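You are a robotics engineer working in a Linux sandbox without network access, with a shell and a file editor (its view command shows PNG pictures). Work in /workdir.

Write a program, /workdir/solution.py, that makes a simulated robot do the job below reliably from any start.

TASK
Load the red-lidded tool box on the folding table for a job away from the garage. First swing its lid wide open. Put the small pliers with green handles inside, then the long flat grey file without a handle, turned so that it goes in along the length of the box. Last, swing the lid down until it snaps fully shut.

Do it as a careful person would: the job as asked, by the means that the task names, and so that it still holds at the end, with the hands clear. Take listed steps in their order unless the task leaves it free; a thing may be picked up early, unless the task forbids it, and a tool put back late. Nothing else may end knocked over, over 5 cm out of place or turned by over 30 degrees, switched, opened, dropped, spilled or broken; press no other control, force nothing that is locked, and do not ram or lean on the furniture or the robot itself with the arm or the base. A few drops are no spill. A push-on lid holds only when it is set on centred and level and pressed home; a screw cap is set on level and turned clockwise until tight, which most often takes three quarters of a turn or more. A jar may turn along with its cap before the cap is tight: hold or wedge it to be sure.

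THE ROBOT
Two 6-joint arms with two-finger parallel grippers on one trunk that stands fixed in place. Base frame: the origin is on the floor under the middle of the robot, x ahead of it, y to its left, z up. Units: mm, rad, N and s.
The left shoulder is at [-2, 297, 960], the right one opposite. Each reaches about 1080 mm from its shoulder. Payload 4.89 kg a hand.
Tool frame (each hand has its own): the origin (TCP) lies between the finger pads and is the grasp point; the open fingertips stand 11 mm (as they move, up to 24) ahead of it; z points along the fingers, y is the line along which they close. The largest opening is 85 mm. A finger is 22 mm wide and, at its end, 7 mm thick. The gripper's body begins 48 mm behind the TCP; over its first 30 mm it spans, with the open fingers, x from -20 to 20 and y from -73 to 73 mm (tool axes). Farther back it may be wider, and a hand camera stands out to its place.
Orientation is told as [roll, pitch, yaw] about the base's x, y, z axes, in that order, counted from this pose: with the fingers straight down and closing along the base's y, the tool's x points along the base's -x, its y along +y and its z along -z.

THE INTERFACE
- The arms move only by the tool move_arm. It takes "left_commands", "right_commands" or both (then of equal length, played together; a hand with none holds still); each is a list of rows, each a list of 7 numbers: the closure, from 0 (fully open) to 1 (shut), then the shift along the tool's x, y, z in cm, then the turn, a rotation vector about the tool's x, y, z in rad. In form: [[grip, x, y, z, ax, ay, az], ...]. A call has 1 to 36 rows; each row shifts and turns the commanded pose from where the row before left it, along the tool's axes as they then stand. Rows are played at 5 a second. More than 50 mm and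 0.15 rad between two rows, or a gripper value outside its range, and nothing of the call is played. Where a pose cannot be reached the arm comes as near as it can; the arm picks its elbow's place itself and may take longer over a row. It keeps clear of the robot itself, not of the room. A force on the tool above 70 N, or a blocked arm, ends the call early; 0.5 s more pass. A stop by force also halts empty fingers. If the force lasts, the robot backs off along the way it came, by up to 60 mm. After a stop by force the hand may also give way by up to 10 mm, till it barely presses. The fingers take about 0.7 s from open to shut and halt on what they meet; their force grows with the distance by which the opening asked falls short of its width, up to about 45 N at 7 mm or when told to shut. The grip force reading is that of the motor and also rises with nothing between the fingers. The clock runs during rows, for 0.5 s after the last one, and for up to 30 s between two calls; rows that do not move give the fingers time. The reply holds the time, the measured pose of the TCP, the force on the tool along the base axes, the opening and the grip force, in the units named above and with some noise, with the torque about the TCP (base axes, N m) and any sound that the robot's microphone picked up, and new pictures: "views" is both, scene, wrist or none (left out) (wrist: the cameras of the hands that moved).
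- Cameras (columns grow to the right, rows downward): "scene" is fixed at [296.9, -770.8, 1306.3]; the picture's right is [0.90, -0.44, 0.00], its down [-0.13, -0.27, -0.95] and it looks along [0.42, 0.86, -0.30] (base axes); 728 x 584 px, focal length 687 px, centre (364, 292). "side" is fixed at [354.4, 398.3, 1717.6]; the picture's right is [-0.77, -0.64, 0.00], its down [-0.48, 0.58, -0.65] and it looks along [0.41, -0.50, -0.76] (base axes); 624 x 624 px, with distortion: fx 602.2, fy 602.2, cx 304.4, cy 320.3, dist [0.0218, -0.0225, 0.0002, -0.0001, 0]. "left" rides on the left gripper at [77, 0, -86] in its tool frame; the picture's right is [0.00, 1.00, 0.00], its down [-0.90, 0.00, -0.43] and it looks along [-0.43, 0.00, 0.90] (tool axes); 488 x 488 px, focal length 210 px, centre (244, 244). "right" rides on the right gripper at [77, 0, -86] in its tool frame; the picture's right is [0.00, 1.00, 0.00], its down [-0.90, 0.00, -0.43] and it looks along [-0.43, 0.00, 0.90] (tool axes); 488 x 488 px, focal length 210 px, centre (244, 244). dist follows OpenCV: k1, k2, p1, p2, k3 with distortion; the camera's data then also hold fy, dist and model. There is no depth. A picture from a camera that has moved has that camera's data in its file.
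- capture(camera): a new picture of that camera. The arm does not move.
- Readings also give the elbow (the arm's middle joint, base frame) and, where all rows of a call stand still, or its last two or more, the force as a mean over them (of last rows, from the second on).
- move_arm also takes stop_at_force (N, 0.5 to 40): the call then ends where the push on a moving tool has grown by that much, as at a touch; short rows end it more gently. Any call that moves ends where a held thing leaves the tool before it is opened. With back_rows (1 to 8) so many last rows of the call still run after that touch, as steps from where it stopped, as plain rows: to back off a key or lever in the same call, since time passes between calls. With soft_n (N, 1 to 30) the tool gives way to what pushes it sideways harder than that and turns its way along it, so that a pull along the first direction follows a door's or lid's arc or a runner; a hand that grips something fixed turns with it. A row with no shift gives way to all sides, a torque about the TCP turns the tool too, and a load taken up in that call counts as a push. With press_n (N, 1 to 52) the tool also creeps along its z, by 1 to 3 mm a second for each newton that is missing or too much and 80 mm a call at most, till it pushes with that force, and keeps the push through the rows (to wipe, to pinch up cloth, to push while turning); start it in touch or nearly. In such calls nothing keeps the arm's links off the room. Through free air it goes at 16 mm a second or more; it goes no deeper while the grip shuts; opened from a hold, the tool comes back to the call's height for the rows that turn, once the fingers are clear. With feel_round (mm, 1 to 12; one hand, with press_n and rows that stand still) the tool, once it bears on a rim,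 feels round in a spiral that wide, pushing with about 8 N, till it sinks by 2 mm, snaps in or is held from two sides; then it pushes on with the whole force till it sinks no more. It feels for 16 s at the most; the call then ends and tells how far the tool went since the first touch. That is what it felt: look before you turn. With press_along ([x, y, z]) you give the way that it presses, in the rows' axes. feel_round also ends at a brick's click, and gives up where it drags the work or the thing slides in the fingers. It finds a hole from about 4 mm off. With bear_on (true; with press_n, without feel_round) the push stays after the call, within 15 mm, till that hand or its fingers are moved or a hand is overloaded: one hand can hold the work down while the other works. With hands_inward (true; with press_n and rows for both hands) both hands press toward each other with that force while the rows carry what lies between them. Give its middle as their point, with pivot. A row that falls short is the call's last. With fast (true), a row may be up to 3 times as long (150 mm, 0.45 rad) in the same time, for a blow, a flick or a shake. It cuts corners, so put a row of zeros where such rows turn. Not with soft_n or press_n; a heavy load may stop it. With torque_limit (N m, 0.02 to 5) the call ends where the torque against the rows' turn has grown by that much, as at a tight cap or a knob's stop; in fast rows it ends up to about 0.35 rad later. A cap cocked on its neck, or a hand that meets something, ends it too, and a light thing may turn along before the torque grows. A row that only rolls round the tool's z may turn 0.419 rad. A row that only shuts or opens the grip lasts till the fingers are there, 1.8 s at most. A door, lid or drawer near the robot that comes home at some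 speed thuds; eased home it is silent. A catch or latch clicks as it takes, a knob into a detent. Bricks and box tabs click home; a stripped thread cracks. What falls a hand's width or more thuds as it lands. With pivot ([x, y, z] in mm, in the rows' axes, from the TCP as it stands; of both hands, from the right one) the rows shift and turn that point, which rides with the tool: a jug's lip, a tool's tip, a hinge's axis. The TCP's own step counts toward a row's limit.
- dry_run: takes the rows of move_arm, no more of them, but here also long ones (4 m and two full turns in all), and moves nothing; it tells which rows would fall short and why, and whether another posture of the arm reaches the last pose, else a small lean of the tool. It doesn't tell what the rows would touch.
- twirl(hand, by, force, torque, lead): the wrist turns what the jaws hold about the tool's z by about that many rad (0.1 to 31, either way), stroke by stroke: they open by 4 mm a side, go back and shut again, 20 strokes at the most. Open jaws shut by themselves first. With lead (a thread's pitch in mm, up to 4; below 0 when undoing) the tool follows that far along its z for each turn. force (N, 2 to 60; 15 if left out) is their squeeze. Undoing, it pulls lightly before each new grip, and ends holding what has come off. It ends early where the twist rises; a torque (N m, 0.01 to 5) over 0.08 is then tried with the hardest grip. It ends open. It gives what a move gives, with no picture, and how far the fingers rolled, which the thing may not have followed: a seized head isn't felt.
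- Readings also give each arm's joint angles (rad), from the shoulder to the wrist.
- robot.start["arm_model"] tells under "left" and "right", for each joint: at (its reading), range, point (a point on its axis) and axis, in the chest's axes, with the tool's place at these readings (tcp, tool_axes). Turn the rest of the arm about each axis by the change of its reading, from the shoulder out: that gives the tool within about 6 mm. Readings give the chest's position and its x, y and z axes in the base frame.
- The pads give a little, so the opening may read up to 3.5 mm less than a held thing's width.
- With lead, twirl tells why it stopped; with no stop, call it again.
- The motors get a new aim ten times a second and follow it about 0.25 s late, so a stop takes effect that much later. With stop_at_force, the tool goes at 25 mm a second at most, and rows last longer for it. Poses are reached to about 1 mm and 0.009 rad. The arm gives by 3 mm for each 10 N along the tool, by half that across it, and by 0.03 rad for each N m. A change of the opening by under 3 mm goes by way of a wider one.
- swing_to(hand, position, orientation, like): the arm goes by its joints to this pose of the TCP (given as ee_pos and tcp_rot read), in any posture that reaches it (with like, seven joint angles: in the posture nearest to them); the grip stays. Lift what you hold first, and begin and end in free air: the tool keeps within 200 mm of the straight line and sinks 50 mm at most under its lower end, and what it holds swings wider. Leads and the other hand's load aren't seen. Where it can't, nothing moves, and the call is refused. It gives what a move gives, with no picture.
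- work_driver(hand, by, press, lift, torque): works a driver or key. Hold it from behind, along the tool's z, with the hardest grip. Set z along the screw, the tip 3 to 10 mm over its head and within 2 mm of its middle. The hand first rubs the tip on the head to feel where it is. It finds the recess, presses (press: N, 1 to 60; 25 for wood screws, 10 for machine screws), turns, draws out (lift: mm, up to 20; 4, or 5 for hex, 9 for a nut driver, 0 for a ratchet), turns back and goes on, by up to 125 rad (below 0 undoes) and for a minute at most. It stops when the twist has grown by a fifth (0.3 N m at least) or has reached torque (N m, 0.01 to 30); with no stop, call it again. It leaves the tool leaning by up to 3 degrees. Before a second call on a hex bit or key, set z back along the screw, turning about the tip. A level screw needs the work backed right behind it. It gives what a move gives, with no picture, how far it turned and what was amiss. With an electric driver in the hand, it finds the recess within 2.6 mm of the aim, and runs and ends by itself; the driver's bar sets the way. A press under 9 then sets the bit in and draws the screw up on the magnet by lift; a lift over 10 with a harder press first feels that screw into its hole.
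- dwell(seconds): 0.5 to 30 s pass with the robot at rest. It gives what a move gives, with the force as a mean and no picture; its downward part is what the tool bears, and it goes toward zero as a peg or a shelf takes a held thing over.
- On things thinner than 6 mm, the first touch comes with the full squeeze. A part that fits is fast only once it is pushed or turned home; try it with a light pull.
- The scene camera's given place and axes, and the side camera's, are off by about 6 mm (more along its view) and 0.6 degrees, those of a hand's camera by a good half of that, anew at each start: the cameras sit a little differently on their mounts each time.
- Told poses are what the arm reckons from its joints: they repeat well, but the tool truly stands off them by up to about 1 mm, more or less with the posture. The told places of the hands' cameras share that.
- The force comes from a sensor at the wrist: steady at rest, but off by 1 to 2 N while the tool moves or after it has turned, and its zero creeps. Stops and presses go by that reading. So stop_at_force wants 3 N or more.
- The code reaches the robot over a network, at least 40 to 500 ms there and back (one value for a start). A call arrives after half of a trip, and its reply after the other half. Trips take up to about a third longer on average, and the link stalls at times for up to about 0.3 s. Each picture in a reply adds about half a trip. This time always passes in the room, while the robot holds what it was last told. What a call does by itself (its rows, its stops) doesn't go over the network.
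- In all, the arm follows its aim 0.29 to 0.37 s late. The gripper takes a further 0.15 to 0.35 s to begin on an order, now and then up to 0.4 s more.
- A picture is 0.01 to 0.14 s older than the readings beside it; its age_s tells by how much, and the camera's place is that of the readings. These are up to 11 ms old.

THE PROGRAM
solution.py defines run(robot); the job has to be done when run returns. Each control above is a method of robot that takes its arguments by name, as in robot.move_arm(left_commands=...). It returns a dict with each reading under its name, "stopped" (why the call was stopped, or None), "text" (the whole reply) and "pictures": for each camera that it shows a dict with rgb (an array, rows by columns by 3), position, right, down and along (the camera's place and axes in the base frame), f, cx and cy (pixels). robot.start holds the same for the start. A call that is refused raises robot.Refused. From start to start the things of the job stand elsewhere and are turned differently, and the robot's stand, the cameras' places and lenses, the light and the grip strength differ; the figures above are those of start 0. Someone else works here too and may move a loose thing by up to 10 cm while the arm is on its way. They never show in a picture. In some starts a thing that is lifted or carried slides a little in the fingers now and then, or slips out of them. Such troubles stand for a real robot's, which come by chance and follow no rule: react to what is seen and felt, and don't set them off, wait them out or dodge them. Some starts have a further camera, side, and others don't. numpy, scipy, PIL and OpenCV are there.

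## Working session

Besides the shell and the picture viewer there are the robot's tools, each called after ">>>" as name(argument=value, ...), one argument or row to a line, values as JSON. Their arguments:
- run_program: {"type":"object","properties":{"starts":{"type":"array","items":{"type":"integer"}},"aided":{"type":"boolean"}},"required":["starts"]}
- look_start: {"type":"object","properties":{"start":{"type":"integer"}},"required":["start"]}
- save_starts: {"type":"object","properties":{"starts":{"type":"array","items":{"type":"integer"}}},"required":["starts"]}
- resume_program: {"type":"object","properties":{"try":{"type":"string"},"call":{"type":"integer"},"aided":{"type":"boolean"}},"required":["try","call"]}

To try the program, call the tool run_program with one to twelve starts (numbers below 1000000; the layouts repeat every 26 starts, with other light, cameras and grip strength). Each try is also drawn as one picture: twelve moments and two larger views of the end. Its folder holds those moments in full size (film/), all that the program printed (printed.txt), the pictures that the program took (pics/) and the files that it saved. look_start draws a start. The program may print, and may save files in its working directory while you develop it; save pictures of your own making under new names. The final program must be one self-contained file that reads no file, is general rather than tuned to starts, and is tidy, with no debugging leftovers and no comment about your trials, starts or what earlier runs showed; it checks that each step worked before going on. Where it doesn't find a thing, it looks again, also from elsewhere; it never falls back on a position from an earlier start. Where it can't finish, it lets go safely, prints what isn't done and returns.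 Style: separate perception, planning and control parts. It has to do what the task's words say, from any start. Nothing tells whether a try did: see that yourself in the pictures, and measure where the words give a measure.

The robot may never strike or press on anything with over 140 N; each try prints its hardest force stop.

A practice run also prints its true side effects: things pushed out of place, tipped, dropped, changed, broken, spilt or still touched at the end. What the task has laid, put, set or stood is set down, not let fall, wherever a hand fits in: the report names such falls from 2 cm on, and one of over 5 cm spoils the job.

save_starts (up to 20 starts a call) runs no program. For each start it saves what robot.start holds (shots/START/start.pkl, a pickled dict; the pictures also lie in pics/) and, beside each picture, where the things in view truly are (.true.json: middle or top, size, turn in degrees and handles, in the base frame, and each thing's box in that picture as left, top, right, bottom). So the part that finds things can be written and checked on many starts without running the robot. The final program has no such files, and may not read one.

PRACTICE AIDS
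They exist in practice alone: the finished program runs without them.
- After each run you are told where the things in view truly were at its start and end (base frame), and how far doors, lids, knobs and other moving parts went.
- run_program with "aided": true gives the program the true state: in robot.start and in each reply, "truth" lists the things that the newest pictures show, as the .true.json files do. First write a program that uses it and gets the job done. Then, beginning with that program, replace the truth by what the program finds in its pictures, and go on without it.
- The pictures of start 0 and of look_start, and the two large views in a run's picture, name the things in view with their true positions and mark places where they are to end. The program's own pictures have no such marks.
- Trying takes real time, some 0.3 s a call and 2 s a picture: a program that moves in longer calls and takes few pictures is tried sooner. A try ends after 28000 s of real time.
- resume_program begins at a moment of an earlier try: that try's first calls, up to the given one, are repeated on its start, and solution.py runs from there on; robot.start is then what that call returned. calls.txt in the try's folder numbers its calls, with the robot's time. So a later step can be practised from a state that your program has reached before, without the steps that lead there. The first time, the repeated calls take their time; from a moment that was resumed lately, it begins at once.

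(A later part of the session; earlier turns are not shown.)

```bash
cd /workdir && ls && cat lib0.py && cat e6.py
```

```text
e1.py
e2.py
e3.py
e4.py
e5.py
e6.py
lib0.py
mont.py
pics
runs
shots
solution.py
start0
summ.py
t1.py
t2.py
tl.py
v
import json, time
import numpy as np
import cv2
from scipy.spatial.transform import Rotation as Ro
R0=np.diag([-1.,1.,-1.])
def rot(axis,deg):
    return Ro.from_rotvec(np.radians(deg)*np.array({'x':[1,0,0],'y':[0,1,0],'z':[0,0,1]}[axis],float)).as_matrix()
def ori(yaw=0,pitch=0,roll=0,spin=0):
    # pitch>0: fingers lean forward
    return rot('z',yaw)@rot('y',-pitch)@rot('x',roll)@rot('z',spin)@R0
class Arm:
    def __init__(s,robot,side,st):
        s.r=robot; s.side=side; s.st=st; s.grip=0.0
    @property
    def last(s): return s.st['last']
    @property
    def pos(s): return np.array(s.last[s.side+'_ee_pos'],float)
    @property
    def R(s): return Ro.from_euler('xyz',s.last[s.side+'_tcp_rot']).as_matrix()@R0
    def get(s,k): return s.last[s.side+'_'+k]
    def rows(s,way,step=40,turn=0.13,grip=None):
        p,R=s.pos,s.R; out=[]
        g=s.grip if grip is None else grip
        for q,Q in way:
            q=np.array(q,float)
            if Q is None: Q=R
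            w=Ro.from_matrix(R.T@Q).as_rotvec()
            n=max(1,int(np.ceil(max(np.linalg.norm(q-p)/step,np.linalg.norm(w)/turn))))
            d=(q-p)/n; dR=Ro.from_rotvec(w/n).as_matrix()
            for i in range(n):
                out.append([g]+list(R.T@d/10)+list(w/n)); R=R@dR
            p=q
        return [[float(v) for v in r] for r in out]
    def play(s,rows,tag='',**kw):
        for i in range(0,len(rows),36):
            r=s.r.move_arm(**{s.side+'_commands':rows[i:i+36]},**kw)
            s.st['last']=r; s.grip=rows[i:i+36][-1][0]
            s.log(tag)
            if r['stopped']: break
        return r
    def log(s,tag=''):
        r=s.last
        extra=[l for l in r['text'].split('\n') if not l.startswith(("left","right","chest","clock"))]
        print(f"{tag} t={r['clock']} {s.side} p={s.get('ee_pos')} r={s.get('tcp_rot')} F={s.get('force')} T={s.get('torque')} o={s.get('opening')} g={s.get('grasp_force')} st={r['stopped']} {extra}")
    def go(s,p,R=None,grip=None,step=40,turn=0.13,tag='',settle=0,**kw):
        rows=s.rows([(p,R)],step,turn,grip)
        rows+= [[rows[-1][0],0,0,0,0,0,0]]*settle
        return s.play(rows,tag,**kw)
    def path(s,way,grip=None,step=40,turn=0.13,tag='',**kw):
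        return s.play(s.rows(way,step,turn,grip),tag,**kw)
    def setgrip(s,g,n=2,**kw):
        return s.play([[g,0,0,0,0,0,0]]*n,'grip',**kw)
def truth(r,name):
    t=r['truth']
    if isinstance(t,dict): t=t['things']
    for x in t:
        if x['name']==name: return x
def tipz(w):
    s=0.656-(85-w)/2/57.15
    return 11+57.15*(np.sqrt(1-s*s)-0.755)*13/13.8
def wrows(arm,way,step=20,turn=0.1):
    # way: list of (pos,R,grip)
    p,R,g=arm.pos,arm.R,arm.grip; out=[]
    for q,Q,G in way:
        q=np.array(q,float); w=Ro.from_matrix(R.T@Q).as_rotvec()
        n=max(1,int(np.ceil(max(np.linalg.norm(q-p)/step,np.linalg.norm(w)/turn))))
        d=(q-p)/n; dR=Ro.from_rotvec(w/n).as_matrix()
        for i in range(n):
            out.append([g+(G-g)*(i+1)/n]+list(R.T@d/10)+list(w/n)); R=R@dR
        p=q; g=G
    return [[float(v) for v in r] for r in out]
def TT(st):
    r=st['last']
    if r.get('truth'):
        a=truth(r,'tool box lid'); b=truth(r,'tool box')
        print('      ->',a and a['now'], a and a['pivot'], b and (b['yaw'],b['tilt']))
class Arm2(Arm):
    def __init__(s,*a):
        super().__init__(*a); s.sync()
    def sync(s): s.cp=s.mpos; s.cR=s.mR
    @property
    def mpos(s): return np.array(s.last[s.side+'_ee_pos'],float)
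    @property
    def mR(s): return Ro.from_euler('xyz',s.last[s.side+'_tcp_rot']).as_matrix()@R0
    @property
    def pos(s): return s.cp
    @property
    def R(s): return s.cR
    def play(s,rows,tag='',**kw):
        for i in range(0,len(rows),36):
            r=s.r.move_arm(**{s.side+'_commands':rows[i:i+36]},**(kw if i+36>=len(rows) else {**kw,'views':'none'}))
            s.st['last']=r; s.grip=rows[i:i+36][-1][0]
            for w in rows[i:i+36]:
                s.cp=s.cp+s.cR@np.array(w[1:4])*10; s.cR=s.cR@Ro.from_rotvec(w[4:]).as_matrix()
            s.log(tag)
            if r['stopped']: s.sync(); break
        return r
    def log(s,tag=''):
        r=s.last
        extra=[l for l in r['text'].split('\n') if not l.startswith(('left','right','chest','clock'))]
        e=np.round(s.mpos-s.cp,1); w=np.round(Ro.from_matrix(s.mR@s.cR.T).as_rotvec()*1000)
        print(f"{tag} t={r['clock']} p={s.get('ee_pos')} e={e} {w} F={s.get('force')} o={s.get('opening')} g={s.get('grasp_force')} {(r['stopped'] or '')[:70]} {[x for x in extra if not x.startswith('stopped')] or ''}")
import pickle
LOG=[]
def keep(st,tag):
    r=st['last']
    LOG.append({'tag':tag,**{k:v for k,v in r.items() if k!='text'}})
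def TI(st,*names):
    r=st['last']
    for n in names:
        a=truth(r,n) if r.get('truth') else None
        if a: print('      ->',n,a['centre'],a.get('yaw'),a.get('tilt'),a.get('foot_top_z'),a.get('now',''))
def lidpose(pv,phi,w,back=0,g=None,tw=70,du=0):
    K=np.array([215,5.3])
    a=np.clip(phi,0,60)
    f=np.radians(phi); eu=np.array([-np.cos(f),0,np.sin(f)]); ev=np.array([np.sin(f),0,np.cos(f)])
    Q=ori(0,90-phi+a,0,0)
    k=pv+(K[0]+du)*eu+K[1]*ev
    return k-Q@np.array([11-3.2,0,tipz(tw)-2.8+back]),Q,(1-w/85 if g is None else g)
def run(robot):
    import sys
    old=sys.stdout; sys.stdout=open('log.txt','w')
    try: job(robot)
    finally:
        sys.stdout.close(); sys.stdout=old; pickle.dump(LOG,open('log.pkl','wb'))
def job(robot):
    st={'last':robot.start}
    L=Arm2(robot,'left',st); R=Arm2(robot,'right',st)
    lid=truth(robot.start,'tool box lid'); pv=np.array(lid['pivot']); bc=np.array(truth(robot.start,'tool box')['centre']); bc[2]=740
    def do(A,way,tag,settle=1,step=12,**kw):
        kw.setdefault('views','wrist')
        rows=wrows(A,way,step); rows+=[[rows[-1][0],0,0,0,0,0,0]]*settle
        A.play(rows,tag,**kw); keep(st,tag)
    L.go([380,380,1250],ori())
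    for p,Q in [([-150,0,400],ori()),([-130,80,330],ori(0,0,0,60)),([-130,-60,330],ori(0,0,0,-60)),([-200,0,250],ori(0,45))]:
        do(R,[(bc+p,Q,0)],'calR',step=40)
    G=1-55/85
    do(R,[lidpose(pv,0,85,70)],'pre',step=40)
    do(R,[lidpose(pv,0,85)],'at',step=12,views='none')
    do(R,[lidpose(pv,0,85,g=G)],'pinch',settle=4)
    do(R,[lidpose(pv,p,0,g=G) for p in [0.5,1,2,4]+list(range(6,103,4))],'102',step=20); TT(st)
    do(R,[lidpose(pv,102,85)],'release',settle=3,views='none')
    do(R,[lidpose(pv,102,85,60)],'away',step=30); TT(st)
    do(R,[(bc+[-150,0,400],ori(0,35),0)],'open',step=40)
    do(R,[(bc+[-60,0,300],ori(),0)],'empty',step=40)
    R.go([380,-380,1250],ori())
    pl=truth(robot.start,'small pliers'); c=np.array(pl['centre']); c[2]=740
    for p,Q in [([-40,0,300],ori()),([-20,60,240],ori(0,0,0,-67)),([20,0,240],ori(0,0,0,50)),([-60,40,200],ori(0,30))]:
        do(L,[(c+p,Q,0)],'calL',step=40)
    pl=truth(st['last'],'small pliers'); c=np.array(pl['centre']); c[2]=740; TI(st,'small pliers')
    y=np.radians(pl['yaw']); a=np.array([np.cos(y),np.sin(y),0]); b=np.array([np.sin(y),-np.cos(y),0])
    g=c+a*25-b*10; Q=ori(0,0,0,pl['yaw']-180)
    do(L,[(g+[0,0,120],Q,1-22/85)],'over',step=40)
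    do(L,[(g+[0,0,45],Q,1-22/85)],'over2',step=20); TI(st,'small pliers')
    do(L,[(g+[0,0,18],Q,1-22/85)],'touch',step=3,stop_at_force=5,settle=0); TI(st,'small pliers')
    z=L.mpos[2]; print('z',z)
    g[2]=z+1.5
    do(L,[(g,Q,1-22/85)],'up',views='none')
    L.setgrip(1,5,views='wrist'); TI(st,'small pliers','small pliers handle')
    do(L,[(g+[0,0,30],Q,1)],'lift',step=8); TI(st,'small pliers','small pliers handle')
    do(L,[(g+[0,0,170],Q,1)],'lift',step=25); TI(st,'small pliers','small pliers handle')
    Q=ori(0,0,0,-90); t=bc+[10,90,0]; t[2]=g[2]
    do(L,[(t+[0,0,170],Q,1)],'carry',step=25); TI(st,'small pliers','small pliers handle')
    do(L,[(t+[0,0,25],Q,1)],'lower',step=20,views='none'); TI(st,'small pliers','small pliers handle')
    do(L,[(t+[0,0,-5],Q,1)],'touch',step=3,stop_at_force=4,settle=0); TI(st,'small pliers','small pliers handle')
    L.setgrip(1-21/85,4,views='wrist'); TI(st,'small pliers','small pliers handle')
    do(L,[(t+[0,0,170],Q,L.grip)],'up',step=25); TI(st,'small pliers','small pliers handle')
    L.go([380,380,1250],ori())
    fl=truth(robot.start,'flat file'); c=np.array(fl['centre']); c[2]=740
    do(R,[(c+[-30,0,260],ori(),0)],'file',step=40)
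    fl=truth(st['last'],'flat file'); c=np.array(fl['centre']); c[2]=740; TI(st,'flat file')
    y=np.radians(fl['yaw']); a=np.array([np.cos(y),np.sin(y),0]); g=c-a*14
    if bc[0]-100-g[0]<72:
        Q=ori(fl['yaw']%180-90,20); tip=np.array([11,0,tipz(50)]); G=1-50/85
        do(R,[(g+[-40,0,130]-Q@tip,Q,G)],'over',step=40)
        do(R,[(g+[0,0,20]-Q@tip,Q,G)],'over2',step=20); TI(st,'flat file')
        do(R,[(g+[0,0,-3]-Q@tip,Q,G)],'touch',step=3,stop_at_force=5,settle=0); TI(st,'flat file'); print(R.mpos+Q@tip)
        g2=g.copy(); g2[0]=bc[0]-100-80; g2[2]=(R.mpos+Q@tip)[2]-1; Q2=ori(0,20)
        do(R,[(g2-Q2@tip,Q2,G)],'drag',step=4,press_n=8,press_along=[float(v) for v in Q.T@[0,0,-1]],views='wrist'); TI(st,'flat file')
        do(R,[(g2+[0,0,150]-Q2@tip,Q2,G)],'up',step=25); TI(st,'flat file')
        fl=truth(st['last'],'flat file'); c=np.array(fl['centre']); c[2]=740
        y=np.radians(fl['yaw']); a=np.array([np.cos(y),np.sin(y),0]); g=c-a*14
    Q=ori(0,0,0,fl['yaw']%180); G=1-38/85
    do(R,[(g+[0,0,170],Q,G)],'over',step=40)
    do(R,[(g+[0,0,45],Q,G)],'over2',step=20,views='wrist'); TI(st,'flat file')
    do(R,[(g+[0,0,18],Q,G)],'touch',step=3,stop_at_force=5,settle=0); TI(st,'flat file')
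    g[2]=R.mpos[2]+1.5
    do(R,[(g,Q,G)],'up',views='none')
    R.setgrip(1,5,views='wrist'); TI(st,'flat file')
    do(R,[(g+[0,0,30],Q,1)],'lift',step=8); TI(st,'flat file')
    do(R,[(g+[0,0,160],Q,1)],'lift',step=25); TI(st,'flat file')
    Q=ori(0,0,0,90); t=bc+[-20,-25,0]; t[2]=g[2]
    do(R,[(t+[0,0,160],Q,1)],'carry',step=25); TI(st,'flat file')
    do(R,[(t+[0,0,25],Q,1)],'lower',step=20,views='wrist'); TI(st,'flat file')
    do(R,[(t+[0,0,-5],Q,1)],'touch',step=3,stop_at_force=4,settle=0); TI(st,'flat file')
    R.setgrip(1-34/85,4,views='wrist'); TI(st,'flat file')
    do(R,[(t+[0,0,170],Q,R.grip)],'up',step=25); TI(st,'flat file','small pliers','tool box')
    do(R,[(bc+[-60,0,300],ori(),0)],'check',step=40)
```

```bash
cd /workdir && cat e5.py && cat tl.py && cat mont.py && cat summ.py && ls runs runs/009_start1 shots/0 shots/0/*
```

```text
def run(robot):
    st={'last':robot.start}
    L=Arm2(robot,'left',st); R=Arm2(robot,'right',st)
    lid=truth(robot.start,'tool box lid'); pv=np.array(lid['pivot'])
    K=np.array([215,5.3])
    def pose(phi,w,back=0,g=None,tw=63,du=0):
        a=np.clip(phi,0,60)
        f=np.radians(phi); eu=np.array([-np.cos(f),0,np.sin(f)]); ev=np.array([np.sin(f),0,np.cos(f)])
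        Q=ori(0,90-phi+a,0,0)
        k=pv+(K[0]+du)*eu+K[1]*ev
        return k-Q@np.array([11-3.2,0,tipz(tw)-2.8+back]),Q,(1-w/85 if g is None else g)
    def do(way,tag,settle=1,step=12,**kw):
        kw.setdefault('views','wrist')
        rows=wrows(R,way,step); rows+=[[rows[-1][0],0,0,0,0,0,0]]*settle
        R.play(rows,tag,**kw); TT(st)
    G=1-55/85
    do([pose(0,78,60)],'pre',step=40)
    do([pose(0,78)],'at',step=8,views='both')
    do([pose(0,78,g=G)],'pinch',settle=4)
    do([pose(p,0,g=G) for p in (0.5,1,2,3,5,7,9,12,15)],'15')
    for e in (30,45,60,75,90):
        do([pose(p,0,g=G) for p in np.arange(e-12,e+1,3)],str(e))
    do([pose(p,0,g=G) for p in np.arange(93,103,3)],'102',views='both')
    do([pose(102,78)],'release',settle=4)
    do([pose(102,78,60)],'away')
    do([pose(105,78,30)],'pre')
    do([pose(105,78)],'at',step=6)
    do([pose(105,78,g=G)],'pinch',settle=4)
    for e in (90,75,60,45,30,15):
        do([pose(p,0,g=G) for p in np.arange(e+12,e-1,-3)],str(e))
    do([pose(p,0,g=G) for p in (12,9,7,5,4,3,2)],'2')
    do([pose(p,0,g=G) for p in (1.5,1)],'1')
    do([pose(p,0,g=G) for p in (0.5,0)],'0')
    do([pose(p,0,g=G) for p in (-0.5,)],'-0.5')
    do([pose(0,78)],'release',settle=4)
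    do([pose(0,78,60)],'away')
import json, cv2, numpy as np
from mont import mont
def load(path):
    c=json.load(open(path+'.json'))
    for k in ('position','right','down','along'): c[k]=np.array(c[k],float)
    c['rgb']=cv2.imread(path+'.png')[:,:,::-1].copy()
    return c
def proj(c,P):
    d=np.asarray(P,float)-c['position']
    z=d@c['along']; x=d@c['right']/z; y=d@c['down']/z
    if 'dist' in c:
        k1,k2,p1,p2,k3=c['dist']; r=x*x+y*y; g=1+k1*r+k2*r*r+k3*r**3
        x,y=x*g+2*p1*x*y+p2*(r+2*x*x), y*g+p1*(r+2*y*y)+2*p2*x*y
    return np.stack([c['cx']+c['f']*x, c['cy']+c.get('fy',c['f'])*y],-1)
def ray(c,u,v):
    d=c['along']+(u-c['cx'])/c['f']*c['right']+(v-c['cy'])/c['f']*c['down']
    return d/np.linalg.norm(d)
def plane(c,o,a,b,ra,rb,s=2,grid=20,gain=1):
    # columns along a, rows along b
    A=np.arange(ra[0],ra[1],1/s); B=np.arange(rb[0],rb[1],1/s)
    P=np.array(o,float)+A[None,:,None]*np.array(a,float)+B[:,None,None]*np.array(b,float)
    uv=proj(c,P).astype(np.float32)-0.5
    im=cv2.remap(c['rgb'][:,:,::-1].copy(),uv[...,0],uv[...,1],cv2.INTER_CUBIC)
    if gain!=1: im=(255*(im/255.)**(1/gain)).astype(np.uint8)
    if grid:
        for x in range(int(np.ceil(ra[0]/grid)*grid),int(ra[1]),grid):
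            i=int((x-ra[0])*s); cv2.line(im,(i,0),(i,8),(0,255,255),1); cv2.putText(im,str(x),(i-10,18),0,0.32,(0,255,255),1)
            for y in range(int(np.ceil(rb[0]/grid)*grid),int(rb[1]),grid):
                im[int((y-rb[0])*s),i]=(0,255,255)
        for y in range(int(np.ceil(rb[0]/grid)*grid),int(rb[1]),grid):
            i=int((y-rb[0])*s); cv2.line(im,(0,i),(8,i),(0,255,255),1); cv2.putText(im,str(y),(10,i+3),0,0.32,(0,255,255),1)
    return im
def crop(c,x0,y0,x1,y1,s=4,gain=1):
    im=cv2.resize(c['rgb'][y0:y1,x0:x1,::-1],None,fx=s,fy=s,interpolation=cv2.INTER_CUBIC)
    if gain!=1: im=(255*(im/255.)**(1/gain)).astype(np.uint8)
    return im
import sys, cv2, numpy as np
def mont(imgs, cols, out, scale=1.0):
    imgs=[cv2.resize(i,None,fx=scale,fy=scale,interpolation=cv2.INTER_AREA if scale<1 else cv2.INTER_CUBIC) if scale!=1 else i for i in imgs]
    h=max(i.shape[0] for i in imgs); w=max(i.shape[1] for i in imgs)
    rows=(len(imgs)+cols-1)//cols
    M=np.zeros((rows*h,cols*w,3),np.uint8)
    for k,i in enumerate(imgs):
        M[(k//cols)*h:(k//cols)*h+i.shape[0],(k%cols)*w:(k%cols)*w+i.shape[1]]=i
    cv2.imwrite(out,M)
if __name__=='__main__':
    out=sys.argv[1]; cols=int(sys.argv[2]); sc=float(sys.argv[3])
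    mont([cv2.imread(f) for f in sys.argv[4:]],cols,out,sc)
import pickle, json, glob, sys
import numpy as np
for i in range(26):
    s=pickle.load(open(f'shots/{i}/start.pkl','rb'))
    T={}
    for f in glob.glob(f'shots/{i}/pics/*.true.json'):
        for t in json.load(open(f))['things']: T[t['name']]=t
    print(i, list(s['pictures']), 'chest',s['chest position'], 'L',s['left_ee_pos'],'R',s['right_ee_pos'], 'scene', s['pictures']['scene']['position'])
    for n in sorted(T):
        t=T[n]
        print('    ',n,{k:v for k,v in t.items() if k not in('name','box','moves','tilt')})
shots/0/start.pkl

runs:
003_start0
004_start0
005_start0
006_start0
007_start0
008_start5
009_start1
009_start11
009_start2
009_start3
009_start4
009_start6
009_start7
009_start9

runs/009_start1:
calls.txt
film
film.png
log.pkl
log.txt
pics
printed.txt
solution.py

shots/0:
pics
start.pkl

shots/0/pics:
000_left.json
000_left.png
000_left.true.json
000_right.json
000_right.png
000_right.true.json
000_scene.json
000_scene.png
000_scene.true.json
000_side.json
000_side.png
000_side.true.json
```

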